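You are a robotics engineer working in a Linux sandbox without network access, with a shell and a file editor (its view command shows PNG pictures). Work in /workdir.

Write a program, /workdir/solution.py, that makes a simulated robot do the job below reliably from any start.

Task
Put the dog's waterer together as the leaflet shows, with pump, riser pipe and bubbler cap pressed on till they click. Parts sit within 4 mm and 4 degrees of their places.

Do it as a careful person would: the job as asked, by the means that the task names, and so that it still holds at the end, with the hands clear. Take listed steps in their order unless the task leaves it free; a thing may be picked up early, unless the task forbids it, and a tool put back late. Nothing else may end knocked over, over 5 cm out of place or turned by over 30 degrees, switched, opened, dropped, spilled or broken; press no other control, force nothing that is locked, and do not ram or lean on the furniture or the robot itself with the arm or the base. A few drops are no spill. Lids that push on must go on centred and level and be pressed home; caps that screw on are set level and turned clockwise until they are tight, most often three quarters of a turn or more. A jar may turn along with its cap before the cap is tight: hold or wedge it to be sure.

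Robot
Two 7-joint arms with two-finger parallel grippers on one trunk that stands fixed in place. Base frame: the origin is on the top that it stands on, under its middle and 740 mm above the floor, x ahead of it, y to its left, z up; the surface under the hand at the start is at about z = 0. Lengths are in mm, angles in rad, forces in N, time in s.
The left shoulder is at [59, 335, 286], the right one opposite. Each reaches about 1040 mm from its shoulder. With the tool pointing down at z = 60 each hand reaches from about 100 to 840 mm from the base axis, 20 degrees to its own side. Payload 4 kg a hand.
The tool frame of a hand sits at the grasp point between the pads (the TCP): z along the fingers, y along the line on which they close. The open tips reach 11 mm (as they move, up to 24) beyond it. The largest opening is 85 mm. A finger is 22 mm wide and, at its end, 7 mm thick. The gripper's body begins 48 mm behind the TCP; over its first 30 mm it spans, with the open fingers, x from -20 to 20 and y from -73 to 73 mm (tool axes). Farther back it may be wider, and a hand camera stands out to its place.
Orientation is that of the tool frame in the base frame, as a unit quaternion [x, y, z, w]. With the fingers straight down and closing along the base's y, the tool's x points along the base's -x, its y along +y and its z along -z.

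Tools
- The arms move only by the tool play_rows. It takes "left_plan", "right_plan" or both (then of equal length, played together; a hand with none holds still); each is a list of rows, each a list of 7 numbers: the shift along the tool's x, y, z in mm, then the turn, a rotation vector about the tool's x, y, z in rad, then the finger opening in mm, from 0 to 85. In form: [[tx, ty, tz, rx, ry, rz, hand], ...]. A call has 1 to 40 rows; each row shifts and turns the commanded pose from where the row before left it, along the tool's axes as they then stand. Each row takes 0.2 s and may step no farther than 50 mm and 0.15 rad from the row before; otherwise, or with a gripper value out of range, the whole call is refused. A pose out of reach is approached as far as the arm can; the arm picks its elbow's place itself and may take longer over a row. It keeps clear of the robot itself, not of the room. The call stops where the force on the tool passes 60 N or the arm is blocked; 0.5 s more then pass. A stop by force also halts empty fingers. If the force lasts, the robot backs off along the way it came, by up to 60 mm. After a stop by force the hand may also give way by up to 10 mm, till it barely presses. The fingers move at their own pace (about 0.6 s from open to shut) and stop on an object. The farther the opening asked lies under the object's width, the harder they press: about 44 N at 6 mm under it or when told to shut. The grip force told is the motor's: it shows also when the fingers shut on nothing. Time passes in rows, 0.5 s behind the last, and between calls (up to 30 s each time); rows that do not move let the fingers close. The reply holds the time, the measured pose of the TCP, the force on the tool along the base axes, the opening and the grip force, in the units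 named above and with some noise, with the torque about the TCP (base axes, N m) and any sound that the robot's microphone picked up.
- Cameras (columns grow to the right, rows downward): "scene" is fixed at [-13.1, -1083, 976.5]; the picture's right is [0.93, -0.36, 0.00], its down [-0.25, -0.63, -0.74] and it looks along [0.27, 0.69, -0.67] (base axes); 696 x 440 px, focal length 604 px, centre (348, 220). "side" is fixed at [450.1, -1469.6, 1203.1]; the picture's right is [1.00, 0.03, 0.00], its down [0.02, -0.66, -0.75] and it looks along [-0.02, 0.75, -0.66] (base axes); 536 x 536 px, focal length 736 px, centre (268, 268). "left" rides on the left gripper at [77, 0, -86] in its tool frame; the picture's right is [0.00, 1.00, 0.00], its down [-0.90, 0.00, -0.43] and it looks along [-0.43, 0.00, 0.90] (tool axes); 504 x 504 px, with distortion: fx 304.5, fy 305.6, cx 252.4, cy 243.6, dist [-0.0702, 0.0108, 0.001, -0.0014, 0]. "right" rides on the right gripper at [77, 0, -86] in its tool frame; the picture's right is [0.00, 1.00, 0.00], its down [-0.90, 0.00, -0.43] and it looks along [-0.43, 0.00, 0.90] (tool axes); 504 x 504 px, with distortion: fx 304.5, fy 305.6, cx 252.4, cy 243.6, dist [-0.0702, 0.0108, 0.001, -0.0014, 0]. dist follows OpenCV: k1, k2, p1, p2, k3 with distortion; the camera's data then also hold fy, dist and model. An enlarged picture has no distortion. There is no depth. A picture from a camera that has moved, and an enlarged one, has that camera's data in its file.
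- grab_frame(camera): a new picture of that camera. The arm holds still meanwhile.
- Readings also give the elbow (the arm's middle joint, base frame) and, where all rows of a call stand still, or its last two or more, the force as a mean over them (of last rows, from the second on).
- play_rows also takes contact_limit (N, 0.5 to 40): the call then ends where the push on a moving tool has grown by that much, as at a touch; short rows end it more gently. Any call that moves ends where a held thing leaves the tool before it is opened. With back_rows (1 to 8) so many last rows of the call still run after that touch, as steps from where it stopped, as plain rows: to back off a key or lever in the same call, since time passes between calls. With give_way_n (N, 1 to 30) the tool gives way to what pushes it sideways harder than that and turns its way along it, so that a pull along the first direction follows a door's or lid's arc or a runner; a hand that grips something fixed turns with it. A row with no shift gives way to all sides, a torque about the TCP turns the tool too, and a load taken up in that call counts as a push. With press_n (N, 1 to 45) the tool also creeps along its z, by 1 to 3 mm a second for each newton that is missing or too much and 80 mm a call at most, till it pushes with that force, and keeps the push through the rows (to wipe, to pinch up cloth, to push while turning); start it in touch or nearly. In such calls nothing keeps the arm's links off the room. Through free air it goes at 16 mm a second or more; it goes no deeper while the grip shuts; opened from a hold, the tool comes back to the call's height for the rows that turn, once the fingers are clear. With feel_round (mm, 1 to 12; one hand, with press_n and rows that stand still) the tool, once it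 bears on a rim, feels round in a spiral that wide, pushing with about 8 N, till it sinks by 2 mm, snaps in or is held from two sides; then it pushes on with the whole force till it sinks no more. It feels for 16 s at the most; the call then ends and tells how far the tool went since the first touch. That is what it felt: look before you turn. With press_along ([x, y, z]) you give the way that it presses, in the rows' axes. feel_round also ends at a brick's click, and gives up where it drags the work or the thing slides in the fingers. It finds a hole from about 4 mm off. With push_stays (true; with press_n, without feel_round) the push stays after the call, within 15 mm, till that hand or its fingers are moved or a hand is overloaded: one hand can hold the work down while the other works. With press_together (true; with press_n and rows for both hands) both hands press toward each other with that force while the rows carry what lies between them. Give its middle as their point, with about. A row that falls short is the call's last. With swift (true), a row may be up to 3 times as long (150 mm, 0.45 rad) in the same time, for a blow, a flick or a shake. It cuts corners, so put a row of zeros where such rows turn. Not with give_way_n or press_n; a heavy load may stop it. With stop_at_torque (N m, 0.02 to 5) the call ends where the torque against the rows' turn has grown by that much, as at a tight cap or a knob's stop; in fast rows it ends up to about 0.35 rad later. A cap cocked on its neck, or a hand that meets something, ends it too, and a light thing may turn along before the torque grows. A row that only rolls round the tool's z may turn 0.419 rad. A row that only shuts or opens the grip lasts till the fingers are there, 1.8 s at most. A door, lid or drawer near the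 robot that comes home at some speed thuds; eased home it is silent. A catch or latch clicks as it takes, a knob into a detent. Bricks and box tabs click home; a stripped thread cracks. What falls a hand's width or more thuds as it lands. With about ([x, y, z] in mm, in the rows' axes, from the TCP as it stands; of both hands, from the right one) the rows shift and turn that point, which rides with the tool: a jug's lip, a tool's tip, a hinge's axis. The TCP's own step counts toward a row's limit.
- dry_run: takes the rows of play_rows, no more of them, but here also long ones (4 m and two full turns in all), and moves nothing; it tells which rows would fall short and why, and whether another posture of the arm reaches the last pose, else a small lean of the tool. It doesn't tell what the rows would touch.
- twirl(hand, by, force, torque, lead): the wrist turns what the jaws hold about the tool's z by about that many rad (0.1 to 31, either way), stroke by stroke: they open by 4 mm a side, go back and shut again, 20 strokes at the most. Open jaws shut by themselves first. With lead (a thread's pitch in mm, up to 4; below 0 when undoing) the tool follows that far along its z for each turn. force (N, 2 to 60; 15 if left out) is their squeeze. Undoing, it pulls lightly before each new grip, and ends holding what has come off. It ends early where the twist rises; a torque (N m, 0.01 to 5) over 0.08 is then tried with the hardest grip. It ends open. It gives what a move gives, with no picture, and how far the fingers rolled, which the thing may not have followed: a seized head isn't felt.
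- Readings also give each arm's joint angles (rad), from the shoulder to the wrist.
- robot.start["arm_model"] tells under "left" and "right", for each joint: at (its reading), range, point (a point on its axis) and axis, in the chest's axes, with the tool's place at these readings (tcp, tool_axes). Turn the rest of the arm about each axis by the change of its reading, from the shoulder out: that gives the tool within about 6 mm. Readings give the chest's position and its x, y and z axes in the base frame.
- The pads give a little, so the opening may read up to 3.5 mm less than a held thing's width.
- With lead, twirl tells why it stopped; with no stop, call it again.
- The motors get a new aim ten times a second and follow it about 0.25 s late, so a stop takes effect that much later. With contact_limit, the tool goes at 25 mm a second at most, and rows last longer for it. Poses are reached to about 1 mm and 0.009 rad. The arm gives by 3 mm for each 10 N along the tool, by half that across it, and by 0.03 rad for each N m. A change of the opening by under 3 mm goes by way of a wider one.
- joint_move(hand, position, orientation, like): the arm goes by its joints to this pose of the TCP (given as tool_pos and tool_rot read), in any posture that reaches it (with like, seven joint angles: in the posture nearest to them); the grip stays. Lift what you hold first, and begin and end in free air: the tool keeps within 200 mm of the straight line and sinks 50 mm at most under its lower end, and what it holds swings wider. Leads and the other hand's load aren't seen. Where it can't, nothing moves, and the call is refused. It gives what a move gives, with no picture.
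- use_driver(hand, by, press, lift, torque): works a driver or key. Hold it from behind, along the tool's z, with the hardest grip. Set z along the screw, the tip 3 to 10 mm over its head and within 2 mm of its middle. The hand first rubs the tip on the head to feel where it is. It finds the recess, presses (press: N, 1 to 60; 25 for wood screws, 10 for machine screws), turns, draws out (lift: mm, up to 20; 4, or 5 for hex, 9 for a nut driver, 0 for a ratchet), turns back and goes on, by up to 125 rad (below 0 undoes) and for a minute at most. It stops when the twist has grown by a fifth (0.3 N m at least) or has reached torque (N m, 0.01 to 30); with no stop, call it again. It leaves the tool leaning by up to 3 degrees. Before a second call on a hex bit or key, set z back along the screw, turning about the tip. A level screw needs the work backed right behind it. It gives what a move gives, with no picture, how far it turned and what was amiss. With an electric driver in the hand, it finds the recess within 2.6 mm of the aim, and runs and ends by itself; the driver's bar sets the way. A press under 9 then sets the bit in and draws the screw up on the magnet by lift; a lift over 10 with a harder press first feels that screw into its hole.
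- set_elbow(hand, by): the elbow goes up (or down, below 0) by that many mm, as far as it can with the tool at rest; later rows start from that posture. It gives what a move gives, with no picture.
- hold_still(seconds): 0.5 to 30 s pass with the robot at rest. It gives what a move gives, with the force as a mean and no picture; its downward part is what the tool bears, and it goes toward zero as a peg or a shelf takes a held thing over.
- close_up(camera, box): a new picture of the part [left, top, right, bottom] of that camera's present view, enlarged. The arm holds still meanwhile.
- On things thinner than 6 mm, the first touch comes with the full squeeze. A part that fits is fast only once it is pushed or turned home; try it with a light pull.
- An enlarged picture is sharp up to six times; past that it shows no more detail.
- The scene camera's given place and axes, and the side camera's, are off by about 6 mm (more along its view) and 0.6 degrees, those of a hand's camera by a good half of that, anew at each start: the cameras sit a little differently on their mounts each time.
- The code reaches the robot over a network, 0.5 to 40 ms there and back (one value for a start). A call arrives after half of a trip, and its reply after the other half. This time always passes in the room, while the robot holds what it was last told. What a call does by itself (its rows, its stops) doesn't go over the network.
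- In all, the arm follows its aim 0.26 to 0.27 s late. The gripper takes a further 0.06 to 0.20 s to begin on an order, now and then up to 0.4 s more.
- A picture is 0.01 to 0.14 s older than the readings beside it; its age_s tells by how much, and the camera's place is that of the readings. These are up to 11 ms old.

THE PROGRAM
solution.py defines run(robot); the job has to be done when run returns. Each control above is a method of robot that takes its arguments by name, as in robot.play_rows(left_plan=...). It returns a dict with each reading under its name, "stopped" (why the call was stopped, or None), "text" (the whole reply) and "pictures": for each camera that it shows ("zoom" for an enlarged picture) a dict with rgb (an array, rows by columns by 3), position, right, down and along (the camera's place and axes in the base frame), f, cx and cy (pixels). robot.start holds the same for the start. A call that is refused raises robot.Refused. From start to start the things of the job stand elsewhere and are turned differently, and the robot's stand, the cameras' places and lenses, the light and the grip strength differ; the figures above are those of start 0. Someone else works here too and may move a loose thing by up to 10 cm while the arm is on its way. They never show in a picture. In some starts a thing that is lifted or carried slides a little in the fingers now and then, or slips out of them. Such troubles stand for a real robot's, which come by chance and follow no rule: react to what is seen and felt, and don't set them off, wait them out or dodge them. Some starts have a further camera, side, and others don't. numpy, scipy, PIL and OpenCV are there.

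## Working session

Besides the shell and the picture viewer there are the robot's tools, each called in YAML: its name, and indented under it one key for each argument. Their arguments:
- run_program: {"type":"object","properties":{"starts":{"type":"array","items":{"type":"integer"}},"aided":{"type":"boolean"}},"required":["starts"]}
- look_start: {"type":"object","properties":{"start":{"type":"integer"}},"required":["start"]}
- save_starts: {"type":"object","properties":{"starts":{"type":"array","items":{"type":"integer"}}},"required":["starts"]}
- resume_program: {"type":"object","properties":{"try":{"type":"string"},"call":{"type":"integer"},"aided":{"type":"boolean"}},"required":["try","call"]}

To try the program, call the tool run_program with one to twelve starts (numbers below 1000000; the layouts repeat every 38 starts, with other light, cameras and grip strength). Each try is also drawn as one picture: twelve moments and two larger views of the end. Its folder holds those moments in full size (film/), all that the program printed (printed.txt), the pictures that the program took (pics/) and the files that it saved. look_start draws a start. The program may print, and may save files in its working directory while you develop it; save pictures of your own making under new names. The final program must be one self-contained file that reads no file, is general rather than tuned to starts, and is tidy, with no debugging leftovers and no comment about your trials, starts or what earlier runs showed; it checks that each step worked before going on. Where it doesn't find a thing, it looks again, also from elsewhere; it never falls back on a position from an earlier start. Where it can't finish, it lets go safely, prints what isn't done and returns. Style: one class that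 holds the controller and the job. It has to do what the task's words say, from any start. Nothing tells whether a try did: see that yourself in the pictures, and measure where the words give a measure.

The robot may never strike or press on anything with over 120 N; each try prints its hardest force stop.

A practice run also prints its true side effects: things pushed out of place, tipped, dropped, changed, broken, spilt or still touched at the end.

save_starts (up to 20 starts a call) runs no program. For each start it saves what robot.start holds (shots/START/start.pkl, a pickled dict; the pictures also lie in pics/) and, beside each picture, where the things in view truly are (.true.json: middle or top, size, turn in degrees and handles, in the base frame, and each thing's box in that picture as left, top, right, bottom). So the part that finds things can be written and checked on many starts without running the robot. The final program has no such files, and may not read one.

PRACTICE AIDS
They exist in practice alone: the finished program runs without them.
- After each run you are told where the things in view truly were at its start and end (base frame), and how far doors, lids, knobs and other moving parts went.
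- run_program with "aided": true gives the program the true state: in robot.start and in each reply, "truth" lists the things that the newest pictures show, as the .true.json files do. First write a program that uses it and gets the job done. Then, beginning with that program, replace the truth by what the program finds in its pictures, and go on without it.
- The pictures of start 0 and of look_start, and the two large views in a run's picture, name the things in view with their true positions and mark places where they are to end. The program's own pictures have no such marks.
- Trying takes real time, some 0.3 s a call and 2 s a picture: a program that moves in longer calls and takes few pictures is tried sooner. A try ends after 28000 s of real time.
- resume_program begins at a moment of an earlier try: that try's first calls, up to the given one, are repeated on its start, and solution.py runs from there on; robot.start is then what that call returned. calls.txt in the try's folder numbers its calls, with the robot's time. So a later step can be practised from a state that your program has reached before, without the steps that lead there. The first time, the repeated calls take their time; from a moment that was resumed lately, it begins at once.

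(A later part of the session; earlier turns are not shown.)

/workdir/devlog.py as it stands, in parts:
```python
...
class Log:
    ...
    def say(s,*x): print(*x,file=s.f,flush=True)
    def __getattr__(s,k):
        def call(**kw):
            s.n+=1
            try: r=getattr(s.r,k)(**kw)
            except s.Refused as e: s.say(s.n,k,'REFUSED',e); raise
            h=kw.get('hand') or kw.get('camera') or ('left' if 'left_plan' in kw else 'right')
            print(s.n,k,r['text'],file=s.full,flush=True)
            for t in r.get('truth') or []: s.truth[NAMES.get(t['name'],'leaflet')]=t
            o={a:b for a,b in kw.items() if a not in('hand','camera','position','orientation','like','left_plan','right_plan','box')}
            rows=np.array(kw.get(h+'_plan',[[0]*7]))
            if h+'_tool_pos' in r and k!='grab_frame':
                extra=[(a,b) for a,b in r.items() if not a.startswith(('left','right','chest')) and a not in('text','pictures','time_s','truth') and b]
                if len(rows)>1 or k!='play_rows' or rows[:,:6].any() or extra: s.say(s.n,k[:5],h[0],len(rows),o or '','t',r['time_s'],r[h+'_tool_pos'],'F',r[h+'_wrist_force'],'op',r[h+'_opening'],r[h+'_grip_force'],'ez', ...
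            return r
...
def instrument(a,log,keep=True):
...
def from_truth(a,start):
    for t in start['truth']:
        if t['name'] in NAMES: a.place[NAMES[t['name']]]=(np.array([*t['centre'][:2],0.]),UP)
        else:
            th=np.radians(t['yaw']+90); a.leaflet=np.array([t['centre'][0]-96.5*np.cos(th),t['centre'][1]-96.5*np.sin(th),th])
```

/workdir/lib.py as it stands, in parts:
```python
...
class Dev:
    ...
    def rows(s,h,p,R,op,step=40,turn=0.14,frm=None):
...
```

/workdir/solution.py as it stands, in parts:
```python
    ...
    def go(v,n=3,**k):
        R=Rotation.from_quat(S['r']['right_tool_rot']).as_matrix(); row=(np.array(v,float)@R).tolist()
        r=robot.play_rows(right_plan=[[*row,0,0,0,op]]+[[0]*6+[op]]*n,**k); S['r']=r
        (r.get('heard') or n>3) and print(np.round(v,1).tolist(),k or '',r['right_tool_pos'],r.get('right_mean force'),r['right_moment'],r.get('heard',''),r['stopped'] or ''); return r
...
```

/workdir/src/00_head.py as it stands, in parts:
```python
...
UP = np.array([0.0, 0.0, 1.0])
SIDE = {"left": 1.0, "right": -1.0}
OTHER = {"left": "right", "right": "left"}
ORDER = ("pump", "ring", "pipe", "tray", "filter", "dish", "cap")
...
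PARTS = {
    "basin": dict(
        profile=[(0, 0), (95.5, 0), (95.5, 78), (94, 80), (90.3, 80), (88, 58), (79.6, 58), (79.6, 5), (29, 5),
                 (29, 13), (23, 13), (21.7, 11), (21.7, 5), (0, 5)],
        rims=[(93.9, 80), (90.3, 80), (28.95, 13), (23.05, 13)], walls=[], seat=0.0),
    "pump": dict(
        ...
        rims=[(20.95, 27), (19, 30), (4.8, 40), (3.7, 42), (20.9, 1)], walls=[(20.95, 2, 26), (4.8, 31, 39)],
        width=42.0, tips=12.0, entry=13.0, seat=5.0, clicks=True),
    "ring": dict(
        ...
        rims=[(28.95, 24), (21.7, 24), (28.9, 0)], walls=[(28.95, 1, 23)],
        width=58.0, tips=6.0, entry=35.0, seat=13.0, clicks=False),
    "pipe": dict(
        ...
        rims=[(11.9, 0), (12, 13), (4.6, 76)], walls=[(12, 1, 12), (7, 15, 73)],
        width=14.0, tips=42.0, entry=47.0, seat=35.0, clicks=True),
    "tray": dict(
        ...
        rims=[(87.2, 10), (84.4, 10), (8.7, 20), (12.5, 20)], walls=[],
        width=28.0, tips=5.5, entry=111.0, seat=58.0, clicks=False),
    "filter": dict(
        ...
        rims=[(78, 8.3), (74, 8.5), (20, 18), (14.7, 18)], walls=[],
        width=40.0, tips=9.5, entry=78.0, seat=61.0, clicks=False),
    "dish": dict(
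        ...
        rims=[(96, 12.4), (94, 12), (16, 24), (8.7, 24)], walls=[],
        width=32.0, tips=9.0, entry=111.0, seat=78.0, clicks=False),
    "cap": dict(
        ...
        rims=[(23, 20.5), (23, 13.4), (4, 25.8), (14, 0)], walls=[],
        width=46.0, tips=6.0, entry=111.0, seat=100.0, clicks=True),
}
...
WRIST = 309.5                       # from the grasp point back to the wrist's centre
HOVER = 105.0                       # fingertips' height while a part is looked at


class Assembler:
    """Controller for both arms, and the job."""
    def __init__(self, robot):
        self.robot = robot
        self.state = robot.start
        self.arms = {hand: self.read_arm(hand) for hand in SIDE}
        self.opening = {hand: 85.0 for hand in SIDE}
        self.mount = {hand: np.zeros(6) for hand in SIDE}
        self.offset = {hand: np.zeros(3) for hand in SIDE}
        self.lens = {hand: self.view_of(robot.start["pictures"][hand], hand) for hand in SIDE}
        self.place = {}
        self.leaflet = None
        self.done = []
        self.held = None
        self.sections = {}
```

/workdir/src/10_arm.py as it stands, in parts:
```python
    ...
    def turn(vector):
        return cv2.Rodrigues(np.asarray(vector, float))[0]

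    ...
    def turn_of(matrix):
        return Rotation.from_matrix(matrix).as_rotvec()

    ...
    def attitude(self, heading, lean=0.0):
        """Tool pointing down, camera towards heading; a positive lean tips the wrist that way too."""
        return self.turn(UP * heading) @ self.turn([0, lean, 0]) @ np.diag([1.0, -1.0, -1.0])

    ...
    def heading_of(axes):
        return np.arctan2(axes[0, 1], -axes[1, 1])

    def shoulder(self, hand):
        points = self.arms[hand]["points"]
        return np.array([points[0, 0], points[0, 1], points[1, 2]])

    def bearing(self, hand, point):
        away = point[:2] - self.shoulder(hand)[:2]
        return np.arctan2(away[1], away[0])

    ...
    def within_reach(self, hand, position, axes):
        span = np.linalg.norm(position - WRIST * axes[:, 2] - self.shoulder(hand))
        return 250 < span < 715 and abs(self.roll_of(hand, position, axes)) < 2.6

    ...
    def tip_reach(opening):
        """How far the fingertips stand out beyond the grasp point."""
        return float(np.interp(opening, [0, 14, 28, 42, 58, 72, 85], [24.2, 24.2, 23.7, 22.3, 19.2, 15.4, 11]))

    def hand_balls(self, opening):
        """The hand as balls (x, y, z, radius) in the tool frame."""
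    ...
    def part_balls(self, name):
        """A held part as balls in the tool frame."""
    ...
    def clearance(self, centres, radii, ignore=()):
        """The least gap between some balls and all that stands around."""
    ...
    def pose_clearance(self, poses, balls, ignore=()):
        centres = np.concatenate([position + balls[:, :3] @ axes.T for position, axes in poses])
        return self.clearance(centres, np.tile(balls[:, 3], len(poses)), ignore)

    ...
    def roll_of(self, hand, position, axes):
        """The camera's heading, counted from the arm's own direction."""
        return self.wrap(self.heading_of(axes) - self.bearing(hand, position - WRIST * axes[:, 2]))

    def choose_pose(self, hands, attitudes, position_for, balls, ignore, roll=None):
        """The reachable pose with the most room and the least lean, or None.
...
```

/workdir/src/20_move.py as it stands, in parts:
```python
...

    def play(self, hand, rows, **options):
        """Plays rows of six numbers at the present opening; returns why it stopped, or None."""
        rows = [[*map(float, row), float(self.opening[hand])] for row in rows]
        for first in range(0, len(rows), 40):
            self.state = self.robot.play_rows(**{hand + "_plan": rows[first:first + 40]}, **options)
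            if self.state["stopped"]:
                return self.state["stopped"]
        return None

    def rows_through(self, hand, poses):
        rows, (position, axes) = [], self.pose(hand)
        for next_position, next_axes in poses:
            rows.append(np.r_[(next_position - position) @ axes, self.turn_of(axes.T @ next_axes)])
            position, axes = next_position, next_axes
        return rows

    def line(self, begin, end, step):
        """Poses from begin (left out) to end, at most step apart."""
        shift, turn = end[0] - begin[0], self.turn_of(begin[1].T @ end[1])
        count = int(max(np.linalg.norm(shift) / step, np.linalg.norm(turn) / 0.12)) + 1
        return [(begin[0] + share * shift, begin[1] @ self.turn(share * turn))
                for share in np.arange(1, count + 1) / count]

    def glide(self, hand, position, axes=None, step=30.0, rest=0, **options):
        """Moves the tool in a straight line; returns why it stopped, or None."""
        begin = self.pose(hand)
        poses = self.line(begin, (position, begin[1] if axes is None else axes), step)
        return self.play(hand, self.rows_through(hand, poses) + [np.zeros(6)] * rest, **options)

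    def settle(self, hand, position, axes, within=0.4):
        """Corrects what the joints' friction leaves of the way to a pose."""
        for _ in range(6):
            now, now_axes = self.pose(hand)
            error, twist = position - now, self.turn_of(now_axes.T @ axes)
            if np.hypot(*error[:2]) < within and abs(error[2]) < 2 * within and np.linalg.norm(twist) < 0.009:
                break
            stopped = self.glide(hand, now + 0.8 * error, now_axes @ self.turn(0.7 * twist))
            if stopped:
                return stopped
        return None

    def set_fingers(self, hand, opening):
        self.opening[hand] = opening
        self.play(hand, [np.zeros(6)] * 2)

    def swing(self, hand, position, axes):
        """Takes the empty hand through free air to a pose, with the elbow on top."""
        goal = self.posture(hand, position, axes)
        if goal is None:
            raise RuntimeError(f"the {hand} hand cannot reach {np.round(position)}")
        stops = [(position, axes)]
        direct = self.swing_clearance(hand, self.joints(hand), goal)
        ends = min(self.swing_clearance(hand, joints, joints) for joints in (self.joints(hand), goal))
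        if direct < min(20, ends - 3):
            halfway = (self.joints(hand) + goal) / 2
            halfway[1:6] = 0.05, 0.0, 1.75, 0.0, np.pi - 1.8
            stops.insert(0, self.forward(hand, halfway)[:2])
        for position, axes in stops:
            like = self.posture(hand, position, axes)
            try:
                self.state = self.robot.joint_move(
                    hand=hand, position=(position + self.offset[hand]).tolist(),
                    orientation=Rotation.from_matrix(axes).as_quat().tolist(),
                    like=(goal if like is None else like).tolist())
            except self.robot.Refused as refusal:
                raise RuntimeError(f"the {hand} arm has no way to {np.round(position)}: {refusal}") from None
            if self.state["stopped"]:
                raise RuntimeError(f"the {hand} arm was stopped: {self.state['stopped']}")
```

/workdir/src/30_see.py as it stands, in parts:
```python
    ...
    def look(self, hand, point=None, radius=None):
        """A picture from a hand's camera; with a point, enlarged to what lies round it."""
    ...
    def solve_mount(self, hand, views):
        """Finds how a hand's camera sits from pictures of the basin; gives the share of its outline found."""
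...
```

View /workdir/v/a.png

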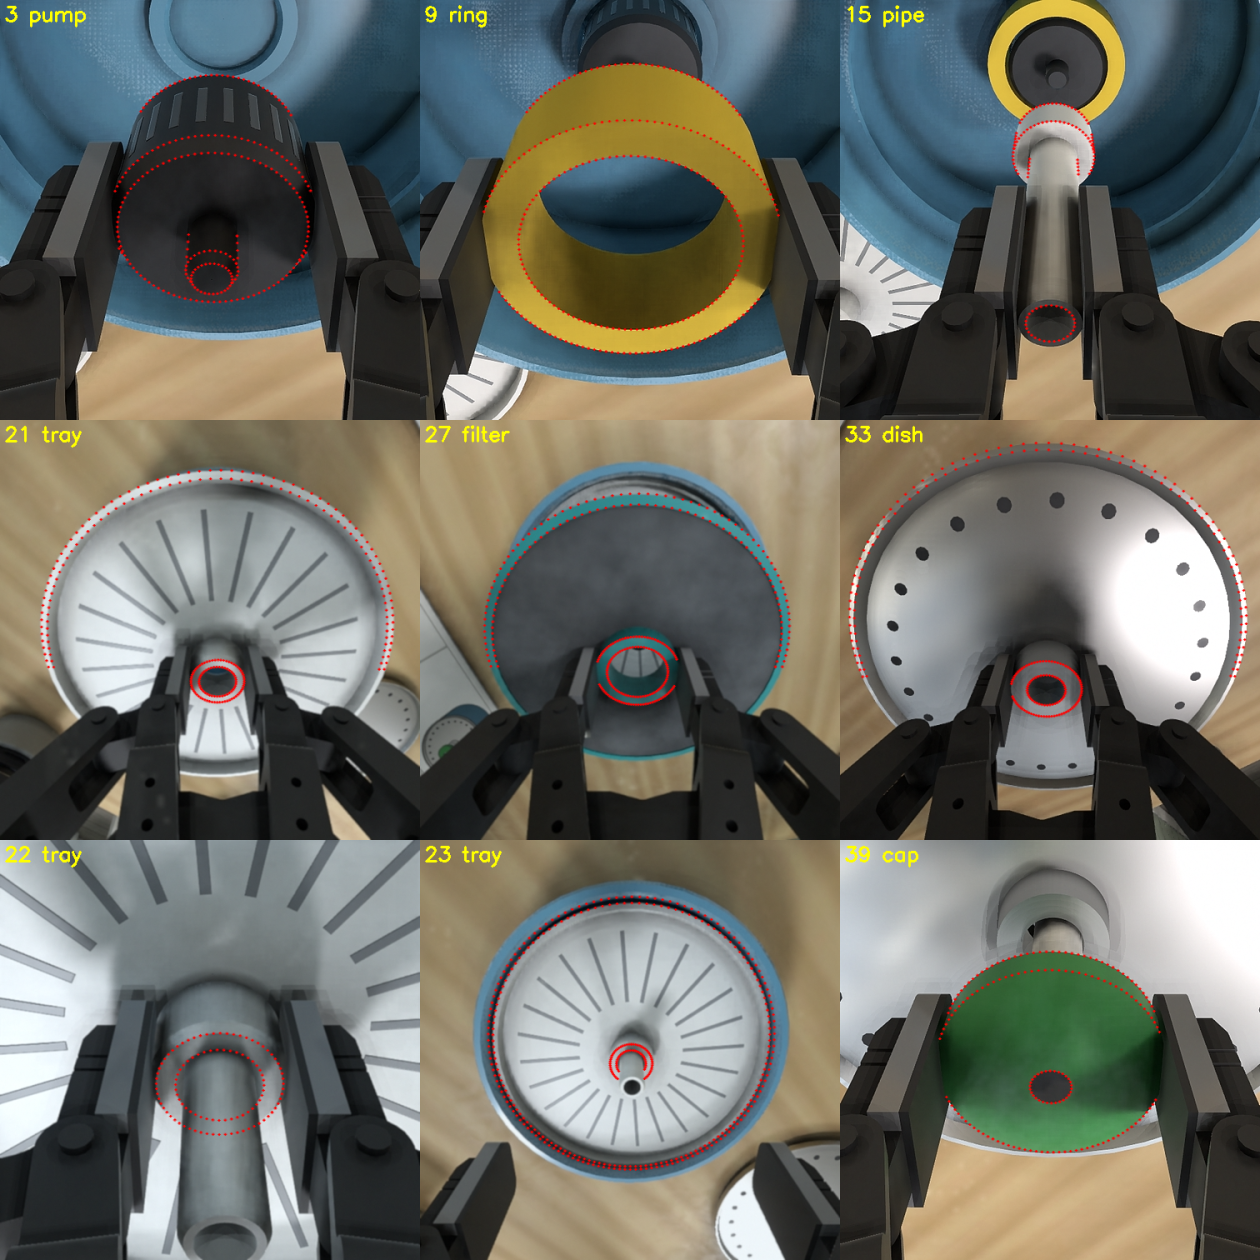

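```bash
cd /workdir && python - <<'E'
s=open('src/00_head.py').read()
s=s.replace('''(79.6, 5), (29, 5),
                 (29, 13), (23, 13), (21.7, 11), (21.7, 5), (0, 5)]''','''(79.6, 6), (29, 6),
                 (29, 13), (23, 13), (21.7, 11), (21.7, 7.5), (0, 7.5)]''')
s=s.replace('entry=13.0, seat=5.0, clicks=True','entry=13.0, seat=7.8, mate="basin", clicks=True')
s=s.replace('entry=35.0, seat=13.0, clicks','entry=50.0, seat=13.0, mate="pump", clicks')
s=s.replace('entry=47.0, seat=35.0, clicks','entry=50.0, seat=38.2, mate="pump", clicks')
s=s.replace('entry=111.0, seat=58.0, clicks','entry=114.2, seat=58.3, mate="pipe", clicks')
s=s.replace('entry=78.0, seat=61.0, clicks','entry=80.0, seat=60.9, mate="tray", clicks')
s=s.replace('entry=111.0, seat=78.0, clicks','entry=114.2, seat=74.1, mate="pipe", clicks')
s=s.replace('entry=111.0, seat=100.0, clicks','entry=114.2, seat=102.2, mate="pipe", clicks')
s=s.replace('''HOVER = 105.0                       # fingertips' height while a part is looked at
''','''HEADINGS = np.radians(np.arange(0, 360, 10))
PARKS = {"left": np.array([330.0, 300.0, 300.0]), "right": np.array([350.0, -400.0, 290.0])}
FOUND = 0.62                        # share of an outline that has to lie on edges
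''')
s=s.replace('''        self.held = None
''','''        self.held = None
        self.sounds = []
''')
open('src/00_head.py','w').write(s)

s=open('src/20_move.py').read()
s=s.replace('''    def play(self''','''    def command(self, control, **arguments):
        """Calls one of the robot's moving controls; returns why it stopped, or None."""
        try:
            self.state = getattr(self.robot, control)(**arguments)
        except self.robot.Refused as refusal:
            raise RuntimeError(f"{control} was refused: {refusal}") from None
        self.sounds += [sound.strip() for sound in (self.state.get("heard") or "").split(",") if sound.strip()]
        return self.state["stopped"]

    def play(self''')
s=s.replace('''            self.state = self.robot.play_rows(**{hand + "_plan": rows[first:first + 40]}, **options)
            if self.state["stopped"]:
                return''','''            if self.command("play_rows", **{hand + "_plan": rows[first:first + 40]}, **options):
                return''')
a=s.index('    def settle'); b=s.index('    def set_fingers')
s=s[:a]+'''    def go(self, hand, position, axes=None, step=30.0, **options):
        """A straight move on which nothing should be met."""
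        stopped = self.glide(hand, position, axes, step, **options)
        if stopped:
            raise RuntimeError(f"the {hand} hand was stopped: {stopped}")

    def settle(self, hand, position, axes):
        """Corrects what the joints' friction leaves of the way to a pose."""
        for _ in range(4):
            now, now_axes = self.pose(hand)
            error, twist = position - now, self.turn_of(now_axes.T @ axes)
            if np.hypot(*error[:2]) < 0.6 and abs(error[2]) < 1.0 and np.linalg.norm(twist) < 0.01:
                break
            self.go(hand, now + 0.6 * error, now_axes @ self.turn(0.6 * twist))

    def nudge(self, hand, shift):
        """Shifts the commanded pose a little; gives the force on the tool afterwards."""
        self.play(hand, [np.r_[shift @ self.pose(hand)[1], 0, 0, 0]] + [np.zeros(6)] * 4)
        return np.array(self.state.get(hand + "_mean force", self.state[hand + "_wrist_force"]))

'''+s[b:]
a=s.index('            try:\n                self.state = self.robot.joint_move')
s=s[:a]+'''            stopped = self.command("joint_move", hand=hand, position=(position + self.offset[hand]).tolist(),
                                   orientation=Rotation.from_matrix(axes).as_quat().tolist(),
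                                   like=(goal if like is None else like).tolist())
            if stopped:
                raise RuntimeError(f"the {hand} arm was stopped: {stopped}")

    def rise(self, hand, height):
        """Takes the hand straight up to a height, slowly at first."""
        begin = position, axes = self.pose(hand)
        if position[2] < height - 2:
            slow = (position + UP * min(14, height - position[2]), axes)
            poses = self.line(begin, slow, 5) + self.line(slow, (np.r_[position[:2], height], axes), 22)
            stopped = self.play(hand, self.rows_through(hand, poses))
            if stopped:
                raise RuntimeError(f"the {hand} hand was stopped: {stopped}")

    def park(self, hand):
        """Takes the empty hand out of the other one's way."""
        if np.linalg.norm(self.pose(hand)[0] - PARKS[hand]) > 30:
            self.rise(hand, 160)
            self.swing(hand, PARKS[hand], self.attitude(SIDE[hand] * np.pi / 2))

'''
open('src/20_move.py','w').write(s)
E
cat > src/50_handle.py <<'E'

    # ------------------------------------------------------------------ handling

    @staticmethod
    def middle(name, pose):
        return pose[0] + pose[1] * PARTS[name]["height"] / 2

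    def assembly(self):
        return [(name, self.place[name]) for name in ("basin", *self.done)]

    def held_pose(self):
        """Foot and axis of the held part in the base frame."""
        position, axes = self.pose(self.held["hand"])
        return position + axes @ self.held["pose"][0], axes @ self.held["pose"][1]

    def note_held(self, pose):
        position, axes = self.pose(self.held["hand"])
        self.held["pose"] = (pose[0] - position) @ axes, pose[1] @ axes

    def check_grip(self):
        if abs(self.state[self.held["hand"] + "_opening"] - self.held["width"]) > 4.5:
            raise RuntimeError("it is not between the fingers")

    def measure(self, name, hand, spread):
        """Measures a part from where the hand is; it has to be near its noted place."""
        pose = self.place[name]
        view = self.look(hand, self.middle(name, pose), 38 + spread)
        pose, share = self.fit(name, [view], pose, (spread, spread, 0, 0, 0, 0))
        if share < FOUND:
            raise RuntimeError("it is not where it was seen")
        self.place[name] = pose

    def measure_held(self):
        """Measures how the part lies in the fingers; gives the whole picture taken for it."""
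        name, hand = self.held["name"], self.held["hand"]
        self.check_grip()
        whole = self.look(hand)
        views = [self.look(hand, self.middle(name, self.held_pose()), 45), whole]
        position, axes = self.pose(hand)
        pads = position + 12 * axes[:, 2]
        for spread in ((2, 1, 3, 0.02, 0.08, 0), (7, 1.5, 12, 0.03, 0.3, 0)):
            pose, share = self.fit(name, views, self.held_pose(), spread, axes, pads, among=self.assembly())
            if share > FOUND:
                self.note_held(pose)
                return whole
        raise RuntimeError("it cannot be made out between the fingers")

    def grip_point(self, name, axes):
        part = PARTS[name]
        tips = self.place[name][0] + UP * (part["tips"] + 11 * abs(axes[2, 0]))
        return tips - self.tip_reach(part["width"]) * axes[:, 2]

    def pick(self, name):
        """Grips an upright part from above."""
        part = PARTS[name]
        wide, over = min(85.0, part["width"] + 18), part["height"] - part["tips"]
        attitudes = [self.attitude(heading, lean) for heading in HEADINGS for lean in np.radians(np.arange(-36, 37, 4))]
        hands = ["left", "right"] if self.place[name][0][1] > 0 else ["right", "left"]
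        choice = self.choose_pose(hands, attitudes, lambda axes: self.grip_point(name, axes), self.hand_balls(wide), [name])
        if choice is None:
            raise RuntimeError("no hand has room to grip it")
        hand, position, axes = choice
        self.park(OTHER[hand])
        self.swing(hand, position + UP * max(over + 50, 95), axes)
        self.set_fingers(hand, wide)
        self.measure(name, hand, 10)
        position = self.grip_point(name, axes)
        self.go(hand, position + UP * (over + 25), axes, step=20)
        self.go(hand, position, axes, step=5, contact_limit=5)
        self.measure(name, hand, 3)
        self.settle(hand, self.grip_point(name, axes), axes)
        self.held = dict(name=name, hand=hand, width=part["width"])
        self.note_held(self.place[name])
        self.set_fingers(hand, part["width"] - 10)
        self.check_grip()

    def aim_held(self, foot, back=0.0):
        """A tool pose that stands the held part upright on foot, or None."""
        name, hand = self.held["name"], self.held["hand"]
        position, axes = self.pose(hand)
        upright = self.levelled()
        balls = self.hand_balls(min(85.0, self.held["width"] + 18))
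        choice = self.choose_pose([hand], [self.turn(UP * heading) @ upright for heading in HEADINGS],
                                  lambda axes: foot - axes @ self.held["pose"][0], balls, [name, "basin", *self.done],
                                  self.roll_of(hand, position, axes))
        return choice and choice[1:]

    def levelled(self):
        """The nearest tool attitude at which the held part is upright."""
        axis = self.held_pose()[1]
        tilt = np.cross(axis, UP)
        tilt *= np.arctan2(np.linalg.norm(tilt), axis[2]) / (np.linalg.norm(tilt) + 1e-12)
        return self.turn(tilt) @ self.pose(self.held["hand"])[1]

    def carry(self, position, axes):
        """Lifts the held part and takes it to a tool pose, on an arc round the shoulder."""
        name, hand = self.held["name"], self.held["hand"]
        self.rise(hand, position[2])
        self.check_grip()
        begin, begin_axes = self.pose(hand)
        pivot = self.shoulder(hand) * [1, 1, 0]
        polar = np.array([(self.bearing(hand, end), np.hypot(*(end - pivot)[:2]), end[2]) for end in (begin, position)])
        sweep = polar[1, 0] - polar[0, 0]
        spin = sweep + self.roll_of(hand, position, axes) - self.roll_of(hand, begin, begin_axes)
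        rest = self.turn_of((self.turn(UP * spin) @ begin_axes).T @ axes)
        balls = np.r_[self.hand_balls(self.opening[hand]), self.part_balls(name)]
        ways = []
        for lift, bulge in itertools.product((0, 40, 90), (0, -60, 60, -130)):
            length = np.hypot(sweep * polar[:, 1].max(), np.ptp(polar[:, 1]) + 2 * abs(bulge)) + 2 * lift
            count = int(max(length / 24, (abs(spin) + np.linalg.norm(rest)) / 0.085)) + 3
            poses = []
            for share in np.arange(1, count + 1) / count:
                share -= 0.06 * np.sin(2 * np.pi * share)
                angle, radius, height = polar[0] + share * (polar[1] - polar[0]) + np.sin(np.pi * share) * np.r_[0, bulge, lift]
                poses.append((pivot + [radius * np.cos(angle), radius * np.sin(angle), height],
                              self.turn(UP * spin * share) @ begin_axes @ self.turn(rest * share)))
            if all(self.within_reach(hand, *pose) for pose in poses):
                ways.append((min(self.pose_clearance(poses, balls, [name]), 12) - 0.01 * (lift + abs(bulge)), poses))
        gap, poses = max(ways, key=lambda way: way[0], default=(-1, None))
        if gap < 0:
            raise RuntimeError("there is no free way to carry it")
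        stopped = self.play(hand, self.rows_through(hand, poses))
        self.check_grip()
        if stopped:
            raise RuntimeError(f"the {hand} hand was stopped: {stopped}")

    def carry_height(self, name):
        """The height of a carried part's foot: clear of the basin and of what stands in it."""
        return 16 + max(pose[0][2] + PARTS[other]["height"] for other, pose in self.assembly())

    def release(self):
        """Opens the fingers and draws the hand up."""
        name, hand = self.held["name"], self.held["hand"]
        self.place[name] = self.held_pose()
        self.set_fingers(hand, min(85.0, self.held["width"] + 18))
        self.held = None
        self.rise(hand, max(self.pose(hand)[0][2] + 90, 185))
        self.set_fingers(hand, 85.0)

    def set_down(self):
        """Stands the held part on a free spot of the table."""
        name, hand = self.held["name"], self.held["hand"]
        here, radius = self.held_pose()[0], PARTS[name]["radius"]
        spots = []
        for x, y in itertools.product(range(170, 590, 30), range(-520, 380, 30)):
            spot = np.array([x, y, 0.0])
            if 250 < np.hypot(*(spot - self.shoulder(hand))[:2]) < 600 and y * SIDE[hand] > -60:
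                room = self.clearance(np.array([spot + UP]), np.array([radius]), [name])
                if room > 15:
                    spots.append((0.1 * np.linalg.norm(spot - here) - min(room, 80), x, y))
        for _, x, y in sorted(spots)[:25]:
            aim = self.aim_held(np.array([x, y, 0.0]))
            if aim:
                break
        else:
            raise RuntimeError("there is no free spot to put it down")
        position, axes = aim
        self.carry(position + UP * self.carry_height(name), axes)
        self.measure_held()
        axes = self.levelled()
        position = np.array([x, y, 0.0]) - axes @ self.held["pose"][0]
        self.go(hand, position + 25 * UP, axes, step=18, contact_limit=None)
        self.glide(hand, position - 6 * UP, axes, step=2.5, contact_limit=3)
        self.check_grip()
        self.release()
        self.place[name] = (self.place[name][0] * [1, 1, 0], UP)

    # ------------------------------------------------------------------ joining

    def mate_point(self, name):
        """Where the axis of a part's mate is at the height of its mouth."""
        foot, axis = self.place[PARTS[name]["mate"]]
        return (foot + axis * (PARTS[name]["entry"] - foot[2])) * [1, 1, 0]

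    def check_basin(self, view):
        """Makes sure that the basin has stayed, and follows it if it has crept."""
        before = self.place["basin"]
        among = self.assembly()[1:] + [(self.held["name"], self.held_pose())]
        pose, share = self.fit("basin", [view], before, (5, 5, 0, 0, 0, 0), among=among)
        if share < 0.5:
            raise RuntimeError("the basin is not where it was")
        if np.linalg.norm(pose[0] - before[0]) > 2:
            self.shift_assembly(pose[0] - before[0])

    def shift_assembly(self, shift):
        for name, (foot, axis) in self.assembly():
            self.place[name] = (foot + shift, axis)

    def ease(self, hand, rest, limit, until):
        """Pushes down in small steps, giving way sideways, until until() holds or the push reaches limit."""
        force = self.nudge(hand, np.zeros(3)) - rest
        for _ in range(22):
            if until() or force[2] > limit:
                break
            aside = np.clip(0.3 * force[:2], -1.2, 1.2) * (np.hypot(*force[:2]) > 0.7)
            force = self.nudge(hand, np.r_[aside, -1.3 * (np.hypot(*force[:2]) < 3)]) - rest
            self.check_grip()
        done = until()
        if force[2] > 8:
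            self.nudge(hand, np.r_[0.2 * force[:2], (force[2] - 5) / 3])
        return done

    def lower(self, name, hand):
        """Brings the held part from above its mate down to its seat; tells whether it got there."""
        part, axes = PARTS[name], self.levelled()
        base = self.mate_point(name) - axes @ self.held["pose"][0]

        def above_seat():
            return self.held_pose()[0][2] - part["seat"]

        self.go(hand, base + UP * self.held_pose()[0][2], axes, step=10)
        mouth = base + UP * (part["entry"] + 6)
        self.go(hand, mouth, axes, step=5, contact_limit=4)
        self.settle(hand, mouth, axes)
        rest = self.nudge(hand, np.zeros(3))
        goal = 3.5 if part["clicks"] else -4.0
        snaps = self.sounds.count("snap")
        for _ in range(4):
            stopped = self.glide(hand, self.pose(hand)[0] - UP * (above_seat() - goal), step=3, contact_limit=3)
            self.check_grip()
            stuck = above_seat()
            if not stopped or stuck < max(goal + 1, 1.8):
                break
            if not self.ease(hand, rest, 7, lambda: above_seat() < max(stuck - 2.5, 1.8)):
                return False
        if part["clicks"]:
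            return self.ease(hand, rest, 26, lambda: self.sounds.count("snap") > snaps)
        return abs(above_seat()) < 2.2

    def join(self, name):
        """Takes the held part to the basin and seats it."""
        hand, part = self.held["hand"], PARTS[name]
        position, axes = self.aim_held(self.mate_point(name) + UP * part["seat"])
        heading = self.heading_of(axes)
        aside = -30 * np.r_[np.cos(heading), np.sin(heading), 0] * (part["radius"] > 50)
        waiting = position + aside + UP * (self.carry_height(name) - part["seat"])
        self.carry(waiting, axes)
        for _ in range(3):
            self.check_basin(self.measure_held())
            if self.lower(name, hand):
                break
            self.rise(hand, waiting[2])
            self.go(hand, waiting, axes, step=15)
        else:
            raise RuntimeError("it does not go home")
        self.release()
        view = self.look(hand, self.middle(name, self.place[name]), max(45, part["radius"] + 10))
        seated = (self.place[name][0] * [1, 1, 0] + UP * part["seat"], UP)
        pose, share = self.fit(name, [view], seated, (2, 2, 1, 0.01, 0.01, 0), among=self.assembly())
        if share < FOUND:
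            raise RuntimeError("it has not stayed on its seat")
        self.place[name] = pose
E
cat > src/60_job.py <<'E'

    # ------------------------------------------------------------------ the job

    def calibrate(self, hand):
        """Looks at the basin from four poses to learn how the hand's camera sits."""
        self.park(OTHER[hand])
        foot, views = self.place["basin"][0], []
        for roll, height, aside in ((-1.55, 180, 0), (1.6, 180, 0), (1.6, 280, 70), (1.6, 280, -70)):
            axes = self.attitude(self.bearing(hand, foot) + SIDE[hand] * roll)
            (self.go if aside else self.swing)(hand, foot + height * UP + aside * axes[:, 1], axes)
            views.append(self.look(hand, foot + 40 * UP, 120))
        if self.solve_mount(hand, views) < FOUND:
            raise RuntimeError("the basin is not where it was")

    def install(self, name):
        for _ in range(7):
            try:
                self.pick(name)
                lean = np.arccos(-self.pose(self.held["hand"])[1][2, 2])
                if lean > 0.3:
                    self.set_down()
                    continue
                self.join(name)
                self.done.append(name)
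                return
            except RuntimeError as trouble:
                print(f"{name}: {trouble}")
                self.free_hands()
                self.find_again(name)
        raise RuntimeError(f"the {name} would not go in")

    def free_hands(self):
        """Puts down what is still held, and lifts both hands."""
        if self.held:
            try:
                self.check_grip()
                self.set_down()
            except RuntimeError:
                self.release()
        for hand in SIDE:
            self.rise(hand, 185)
            if self.opening[hand] < 85:
                self.set_fingers(hand, 85.0)

    def work(self):
        try:
            self.survey()
            self.calibrate("left")
            by_left = self.place["basin"][0]
            self.calibrate("right")
            self.offset["left"] = by_left - self.place["basin"][0]
            for name in ORDER:
                self.install(name)
        except RuntimeError as trouble:
            print(f"Stopped: {trouble}.")
        for hand in SIDE:
            self.park(hand)
        print("done", self.done, self.sounds)


def run(robot):
    Assembler(robot).work()
E
sed -i 's/, step=18, contact_limit=None)/, step=18)/; s/def aim_held(self, foot, back=0.0)/def aim_held(self, foot)/' src/50_handle.py
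cat > dev_c.py <<'E'

V=lambda *v:np.array(v,float)
def run(robot):
    log=Log(robot); a=Assembler(log); instrument(a,log); from_truth(a,robot.start); shots=[]
    def shot(h,tag):
        v=a.look(h); shots.append(dict({k:w for k,w in v.items() if k!='rgb'},png=cv2.imencode('.png',v['rgb'])[1],tag=tag,truth=dict(log.truth),mount={h:m.copy() for h,m in a.mount.items()}))
    def survey():
        for h in SIDE:
            p,R=a.pose(h); a.go(h,V(min(p[0],430),p[1],300))
        a.swing('left',V(370,210,320),a.attitude(-np.pi/2)); shot('left','L1')
        a.swing('right',V(370,-220,320),a.attitude(-np.pi/2)); shot('right','R2')
        a.swing('right',V(380,-340,320),a.attitude(np.pi/2)); shot('right','R1')
    def find_again(n):
        for h in SIDE: shot(h,'again '+n)
        log.grab_frame(camera='scene')
        for m in (n,'basin'):
            t=log.truth[m]; log.say('    truth',m,t); print('truth',m,t['centre'],t['tilt'])
        t=log.truth[n]
        if t['tilt']>3 or t['foot_top_z'][0]>2: raise RuntimeError('not upright')
        a.place[n]=(V(*t['centre'][:2],0),UP)
        d=V(*log.truth['basin']['centre'][:2],0)-a.place['basin'][0]
        if np.linalg.norm(d)>2: a.shift_assembly(d)
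    a.survey=survey; a.find_again=find_again
    ins=a.install
    def install(n): log.say('=====',n); ins(n)
    a.install=install
    try: a.work()
    finally: pickle.dump(log.fits,open('fits.pkl','wb')); pickle.dump(shots,open('shots.pkl','wb'))
E
sed -i "s/extra=\[(a,b) for a,b in r.items() if not a.startswith(('left','right','chest'))/extra=[(a,str(b)[:130].replace('the force on the tool changed by as much as was asked','TOUCH')[:40 if 'changed by' in str(b) else 130]) for a,b in r.items() if not a.startswith(('left','right','chest','stopped in'))/; s/'F',r\[h+'_wrist_force'\]/'F',r.get(h+'_mean force') or r[h+'_wrist_force']/" devlog.py
cat src/*.py devlog.py dev_c.py > solution.py && python -c "import solution"
```

```text
(no output)
```

run_program:
  starts: [1,2,3,4,5,6]
  aided: true

```text
start 1: the program ran to its end; ended at 325 s after 252 calls; force stops 0; side effects: none; picture: runs/017_start1/film.png
truly, at the start (base frame, mm): waterer basin middle [257.0, -70.0, 40.0], turned -95.0 degrees; foam ring middle [539.0, -463.0, 12.0], turned -12.0 degrees; filter tray middle [192.0, 154.0, 10.0], turned -7.0 degrees; carbon filter middle [473.0, 390.0, 9.0], turned 135.0 degrees; drinking dish middle [253.0, -341.0, 12.0], turned 61.0 degrees; waterer pump middle [494.0, -254.0, 21.0], turned -29.0 degrees; riser pipe middle [422.0, -413.0, 38.0], turned 152.0 degrees; bubbler cap middle [527.0, -336.0, 13.0], turned -126.0 degrees; dog waterer leaflet middle [578.0, 42.0, 133.0], turned -90.0 degrees
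truly, at the end (base frame, mm): waterer basin middle [257.0, -70.0, 40.0], turned -95.0 degrees; foam ring middle [500.0, -520.0, 12.0], turned -9.0 degrees; filter tray middle [192.0, 154.0, 10.0], turned -7.0 degrees; carbon filter middle [473.0, 390.0, 9.0], turned 135.0 degrees; drinking dish middle [253.0, -341.0, 12.0], turned 61.0 degrees; waterer pump middle [257.0, -70.0, 29.0], turned 14.0 degrees; riser pipe middle [422.0, -413.0, 38.0], turned 152.0 degrees; bubbler cap middle [527.0, -336.0, 13.0], turned -126.0 degrees; dog waterer leaflet middle [578.0, 42.0, 133.0], turned -90.0 degrees
ring: there is no free way to carry it
truth ring [530.0, -492.0, 12.0] 0
truth basin [257.0, -70.0, 40.0] 0
ring: it is not where it was seen
truth ring [463.0, -538.0, 12.0] 0
truth basin [257.0, -70.0, 40.0] 0
ring: there is no free way to carry it
truth ring [498.0, -521.0, 12.0] 0
truth basin [257.0, -70.0, 40.0] 0
ring: there is no free way to carry it
truth ring [500.0, -517.0, 12.0] 0
truth basin [257.0, -70.0, 40.0] 0
ring: there is no free way to carry it
truth ring [499.0, -518.0, 12.0] 0
truth basin [257.0, -70.0, 40.0] 0
ring: there is no free way to carry it
truth ring [500.0, -520.0, 12.0] 0
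truth basin [257.0, -70.0, 40.0] 0
ring: there is no free way to carry it
truth ring [500.0, -520.0, 12.0] 0
truth basin [257.0, -70.0, 40.0] 0
Stopped: the ring would not go in.
done ['pump'] ['snap']

start 2: the program ran to its end; ended at 358 s after 263 calls; force stops 0; side effects: none; picture: runs/017_start2/film.png
truly, at the start (base frame, mm): waterer basin middle [407.0, -63.0, 40.0], turned 4.0 degrees; foam ring middle [614.0, -310.0, 12.0], turned 118.0 degrees; filter tray middle [251.0, 223.0, 10.0], turned -96.0 degrees; carbon filter middle [526.0, 435.0, 9.0], turned 108.0 degrees; drinking dish middle [334.0, -298.0, 12.0], turned -1.0 degrees; waterer pump middle [172.0, -407.0, 21.0], turned -135.0 degrees; riser pipe middle [233.0, -72.0, 38.0], turned -143.0 degrees; bubbler cap middle [412.0, -455.0, 13.0], turned 96.0 degrees; dog waterer leaflet middle [654.0, 27.0, 133.0], turned -84.0 degrees
truly, at the end (base frame, mm): waterer basin middle [407.0, -63.0, 40.0], turned 4.0 degrees; foam ring middle [531.0, -369.0, 12.0], turned 120.0 degrees; filter tray middle [251.0, 223.0, 10.0], turned -96.0 degrees; carbon filter middle [526.0, 435.0, 9.0], turned 108.0 degrees; drinking dish middle [334.0, -298.0, 12.0], turned -1.0 degrees; waterer pump middle [407.0, -63.0, 29.0], turned -55.0 degrees; riser pipe middle [233.0, -72.0, 38.0], turned -143.0 degrees; bubbler cap middle [412.0, -455.0, 13.0], turned 96.0 degrees
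ring: there is no free way to carry it
truth ring [560.0, -309.0, 12.0] 0
truth basin [407.0, -63.0, 40.0] 0
ring: it is not where it was seen
truth ring [500.0, -361.0, 12.0] 0
truth basin [407.0, -63.0, 40.0] 0
ring: there is no free way to carry it
truth ring [530.0, -370.0, 12.0] 0
truth basin [407.0, -63.0, 40.0] 0
solution.py:873: RuntimeWarning: invalid value encountered in arccos
  lean = np.arccos(-self.pose(self.held["hand"])[1][2, 2])
ring: there is no free way to carry it
truth ring [529.0, -369.0, 12.0] 0
truth basin [407.0, -63.0, 40.0] 0
ring: there is no free way to carry it
truth ring [531.0, -370.0, 12.0] 0
truth basin [407.0, -63.0, 40.0] 0
ring: there is no free way to carry it
truth ring [532.0, -369.0, 12.0] 0
truth basin [407.0, -63.0, 40.0] 0
ring: there is no free way to carry it
truth ring [531.0, -369.0, 12.0] 0
truth basin [407.0, -63.0, 40.0] 0
Stopped: the ring would not go in.
done ['pump'] ['snap']

start 3: the program ran to its end; ended at 341 s after 256 calls; force stops 0; side effects: none; picture: runs/017_start3/film.png
truly, at the start (base frame, mm): waterer basin middle [337.0, -21.0, 40.0], turned -90.0 degrees; foam ring middle [430.0, -469.0, 12.0], turned 18.0 degrees; filter tray middle [260.0, 194.0, 10.0], turned -99.0 degrees; carbon filter middle [529.0, 415.0, 9.0], turned 157.0 degrees; drinking dish middle [280.0, -268.0, 12.0], turned -132.0 degrees; waterer pump middle [573.0, -301.0, 21.0], turned -119.0 degrees; riser pipe middle [485.0, -239.0, 38.0], turned -111.0 degrees; bubbler cap middle [193.0, -457.0, 13.0], turned -65.0 degrees; dog waterer leaflet middle [608.0, 34.0, 133.0], turned -78.0 degrees
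truly, at the end (base frame, mm): waterer basin middle [337.0, -21.0, 40.0], turned -90.0 degrees; foam ring middle [438.0, -460.0, 12.0], turned 20.0 degrees; filter tray middle [260.0, 194.0, 10.0], turned -99.0 degrees; carbon filter middle [529.0, 415.0, 9.0], turned 157.0 degrees; drinking dish middle [280.0, -268.0, 12.0], turned -132.0 degrees; waterer pump middle [337.0, -21.0, 29.0], turned -79.0 degrees; riser pipe middle [485.0, -239.0, 38.0], turned -111.0 degrees; bubbler cap middle [193.0, -457.0, 13.0], turned -65.0 degrees; dog waterer leaflet middle [608.0, 34.0, 133.0], turned -78.0 degrees
ring: there is no free way to carry it
truth ring [439.0, -460.0, 12.0] 0
truth basin [337.0, -21.0, 40.0] 0
ring: there is no free way to carry it
truth ring [439.0, -460.0, 12.0] 0
truth basin [337.0, -21.0, 40.0] 0
ring: there is no free way to carry it
truth ring [440.0, -460.0, 12.0] 0
truth basin [337.0, -21.0, 40.0] 0
ring: there is no free way to carry it
truth ring [440.0, -460.0, 12.0] 0
truth basin [337.0, -21.0, 40.0] 0
ring: there is no free way to carry it
truth ring [440.0, -459.0, 12.0] 0
truth basin [337.0, -21.0, 40.0] 0
ring: there is no free way to carry it
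truth ring [439.0, -460.0, 12.0] 0
truth basin [337.0, -21.0, 40.0] 0
ring: there is no free way to carry it
truth ring [438.0, -460.0, 12.0] 0
truth basin [337.0, -21.0, 40.0] 0
Stopped: the ring would not go in.
done ['pump'] ['snap']

start 4: the program ran to its end; ended at 336 s after 247 calls; force stops 0; side effects: none; picture: runs/017_start4/film.png
truly, at the start (base frame, mm): waterer basin middle [369.0, -28.0, 40.0], turned -5.0 degrees; foam ring middle [699.0, -317.0, 12.0], turned -6.0 degrees; filter tray middle [329.0, 180.0, 10.0], turned -90.0 degrees; carbon filter middle [301.0, 433.0, 9.0], turned 6.0 degrees; drinking dish middle [257.0, -271.0, 12.0], turned -70.0 degrees; waterer pump middle [531.0, -531.0, 21.0], turned 155.0 degrees; riser pipe middle [495.0, -241.0, 38.0], turned 46.0 degrees; bubbler cap middle [454.0, -468.0, 13.0], turned -134.0 degrees; dog waterer leaflet middle [621.0, 58.0, 133.0], turned -90.0 degrees
truly, at the end (base frame, mm): waterer basin middle [369.0, -28.0, 40.0], turned -5.0 degrees; foam ring middle [561.0, -369.0, 12.0], turned -16.0 degrees; filter tray middle [329.0, 180.0, 10.0], turned -90.0 degrees; carbon filter middle [301.0, 433.0, 9.0], turned 6.0 degrees; drinking dish middle [257.0, -271.0, 12.0], turned -70.0 degrees; waterer pump middle [369.0, -28.0, 29.0], turned -135.0 degrees; riser pipe middle [495.0, -241.0, 38.0], turned 46.0 degrees; bubbler cap middle [454.0, -468.0, 13.0], turned -134.0 degrees; dog waterer leaflet middle [621.0, 58.0, 133.0], turned -90.0 degrees
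ring: there is no free way to carry it
truth ring [559.0, -370.0, 12.0] 0
truth basin [369.0, -28.0, 40.0] 0
ring: there is no free way to carry it
truth ring [560.0, -369.0, 12.0] 0
truth basin [369.0, -28.0, 40.0] 0
ring: there is no free way to carry it
truth ring [561.0, -370.0, 12.0] 0
truth basin [369.0, -28.0, 40.0] 0
ring: there is no free way to carry it
truth ring [560.0, -370.0, 12.0] 0
truth basin [369.0, -28.0, 40.0] 0
ring: there is no free way to carry it
truth ring [560.0, -369.0, 12.0] 0
truth basin [369.0, -28.0, 40.0] 0
ring: there is no free way to carry it
truth ring [562.0, -370.0, 12.0] 0
truth basin [369.0, -28.0, 40.0] 0
ring: there is no free way to carry it
truth ring [561.0, -369.0, 12.0] 0
truth basin [369.0, -28.0, 40.0] 0
Stopped: the ring would not go in.
done ['pump'] ['snap']

start 5: the program ran to its end; ended at 325 s after 243 calls; force stops 0; side effects: none; picture: runs/017_start5/film.png
truly, at the start (base frame, mm): waterer basin middle [381.0, -123.0, 40.0], turned 88.0 degrees; foam ring middle [348.0, -638.0, 12.0], turned 43.0 degrees; filter tray middle [221.0, 159.0, 10.0], turned 58.0 degrees; carbon filter middle [493.0, 312.0, 9.0], turned 172.0 degrees; drinking dish middle [303.0, -378.0, 12.0], turned -83.0 degrees; waterer pump middle [499.0, -500.0, 21.0], turned 128.0 degrees; riser pipe middle [422.0, 61.0, 38.0], turned 76.0 degrees; bubbler cap middle [452.0, -267.0, 13.0], turned -5.0 degrees; dog waterer leaflet middle [644.0, -40.0, 133.0], turned -82.0 degrees
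truly, at the end (base frame, mm): waterer basin middle [381.0, -123.0, 40.0], turned 88.0 degrees; foam ring middle [538.0, -532.0, 12.0], turned 65.0 degrees; filter tray middle [221.0, 159.0, 10.0], turned 58.0 degrees; carbon filter middle [493.0, 312.0, 9.0], turned 172.0 degrees; drinking dish middle [303.0, -378.0, 12.0], turned -83.0 degrees; waterer pump middle [381.0, -123.0, 29.0], turned 178.0 degrees; riser pipe middle [422.0, 61.0, 38.0], turned 76.0 degrees; bubbler cap middle [452.0, -267.0, 13.0], turned -5.0 degrees
ring: there is no free way to carry it
truth ring [471.0, -520.0, 12.0] 0
truth basin [381.0, -123.0, 40.0] 0
ring: there is no free way to carry it
truth ring [470.0, -520.0, 12.0] 0
truth basin [381.0, -123.0, 40.0] 0
solution.py:873: RuntimeWarning: invalid value encountered in arccos
  lean = np.arccos(-self.pose(self.held["hand"])[1][2, 2])
ring: there is no free way to carry it
truth ring [469.0, -520.0, 12.0] 0
truth basin [381.0, -123.0, 40.0] 0
ring: there is no free way to carry it
truth ring [470.0, -521.0, 12.0] 0
truth basin [381.0, -123.0, 40.0] 0
ring: there is no free way to carry it
truth ring [471.0, -520.0, 12.0] 0
truth basin [381.0, -123.0, 40.0] 0
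ring: there is no free way to carry it
truth ring [470.0, -519.0, 12.0] 0
truth basin [381.0, -123.0, 40.0] 0
ring: the right hand was stopped: stopped in row 9 (right hand): the force on the tool changed by as much as was asked; the commanded pose now lies on the row's line, as far along as the tool got
truth ring [538.0, -532.0, 12.0] 0
truth basin [381.0, -123.0, 40.0] 0
Stopped: the ring would not go in.
done ['pump'] ['snap']

start 6: the program ran to its end; ended at 352 s after 258 calls; force stops 0; side effects: none; picture: runs/017_start6/film.png
truly, at the start (base frame, mm): waterer basin middle [368.0, 31.0, 40.0], turned -96.0 degrees; foam ring middle [549.0, -369.0, 12.0], turned 11.0 degrees; filter tray middle [331.0, 249.0, 10.0], turned -95.0 degrees; carbon filter middle [490.0, 486.0, 9.0], turned 115.0 degrees; drinking dish middle [261.0, -207.0, 12.0], turned -92.0 degrees; waterer pump middle [264.0, -380.0, 21.0], turned 26.0 degrees; riser pipe middle [509.0, 192.0, 38.0], turned 2.0 degrees; bubbler cap middle [375.0, -404.0, 13.0], turned 28.0 degrees; dog waterer leaflet middle [662.0, 109.0, 133.0], turned -89.0 degrees
truly, at the end (base frame, mm): waterer basin middle [368.0, 31.0, 40.0], turned -96.0 degrees; foam ring middle [528.0, -370.0, 12.0], turned 3.0 degrees; filter tray middle [331.0, 249.0, 10.0], turned -95.0 degrees; carbon filter middle [490.0, 486.0, 9.0], turned 115.0 degrees; drinking dish middle [261.0, -207.0, 12.0], turned -92.0 degrees; waterer pump middle [368.0, 31.0, 29.0], turned 96.0 degrees; riser pipe middle [509.0, 192.0, 38.0], turned 2.0 degrees; bubbler cap middle [375.0, -404.0, 13.0], turned 28.0 degrees; dog waterer leaflet middle [662.0, 109.0, 133.0], turned -89.0 degrees
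ring: there is no free way to carry it
truth ring [560.0, -370.0, 12.0] 0
truth basin [368.0, 31.0, 40.0] 0
ring: there is no free way to carry it
truth ring [544.0, -355.0, 12.0] 0
truth basin [368.0, 31.0, 40.0] 0
ring: there is no free way to carry it
truth ring [531.0, -370.0, 12.0] 0
truth basin [368.0, 31.0, 40.0] 0
ring: there is no free way to carry it
truth ring [531.0, -370.0, 12.0] 0
truth basin [368.0, 31.0, 40.0] 0
ring: there is no free way to carry it
truth ring [529.0, -369.0, 12.0] 0
truth basin [368.0, 31.0, 40.0] 0
ring: there is no free way to carry it
truth ring [530.0, -369.0, 12.0] 0
truth basin [368.0, 31.0, 40.0] 0
ring: there is no free way to carry it
truth ring [528.0, -370.0, 12.0] 0
truth basin [368.0, 31.0, 40.0] 0
Stopped: the ring would not go in.
done ['pump'] ['snap']
```

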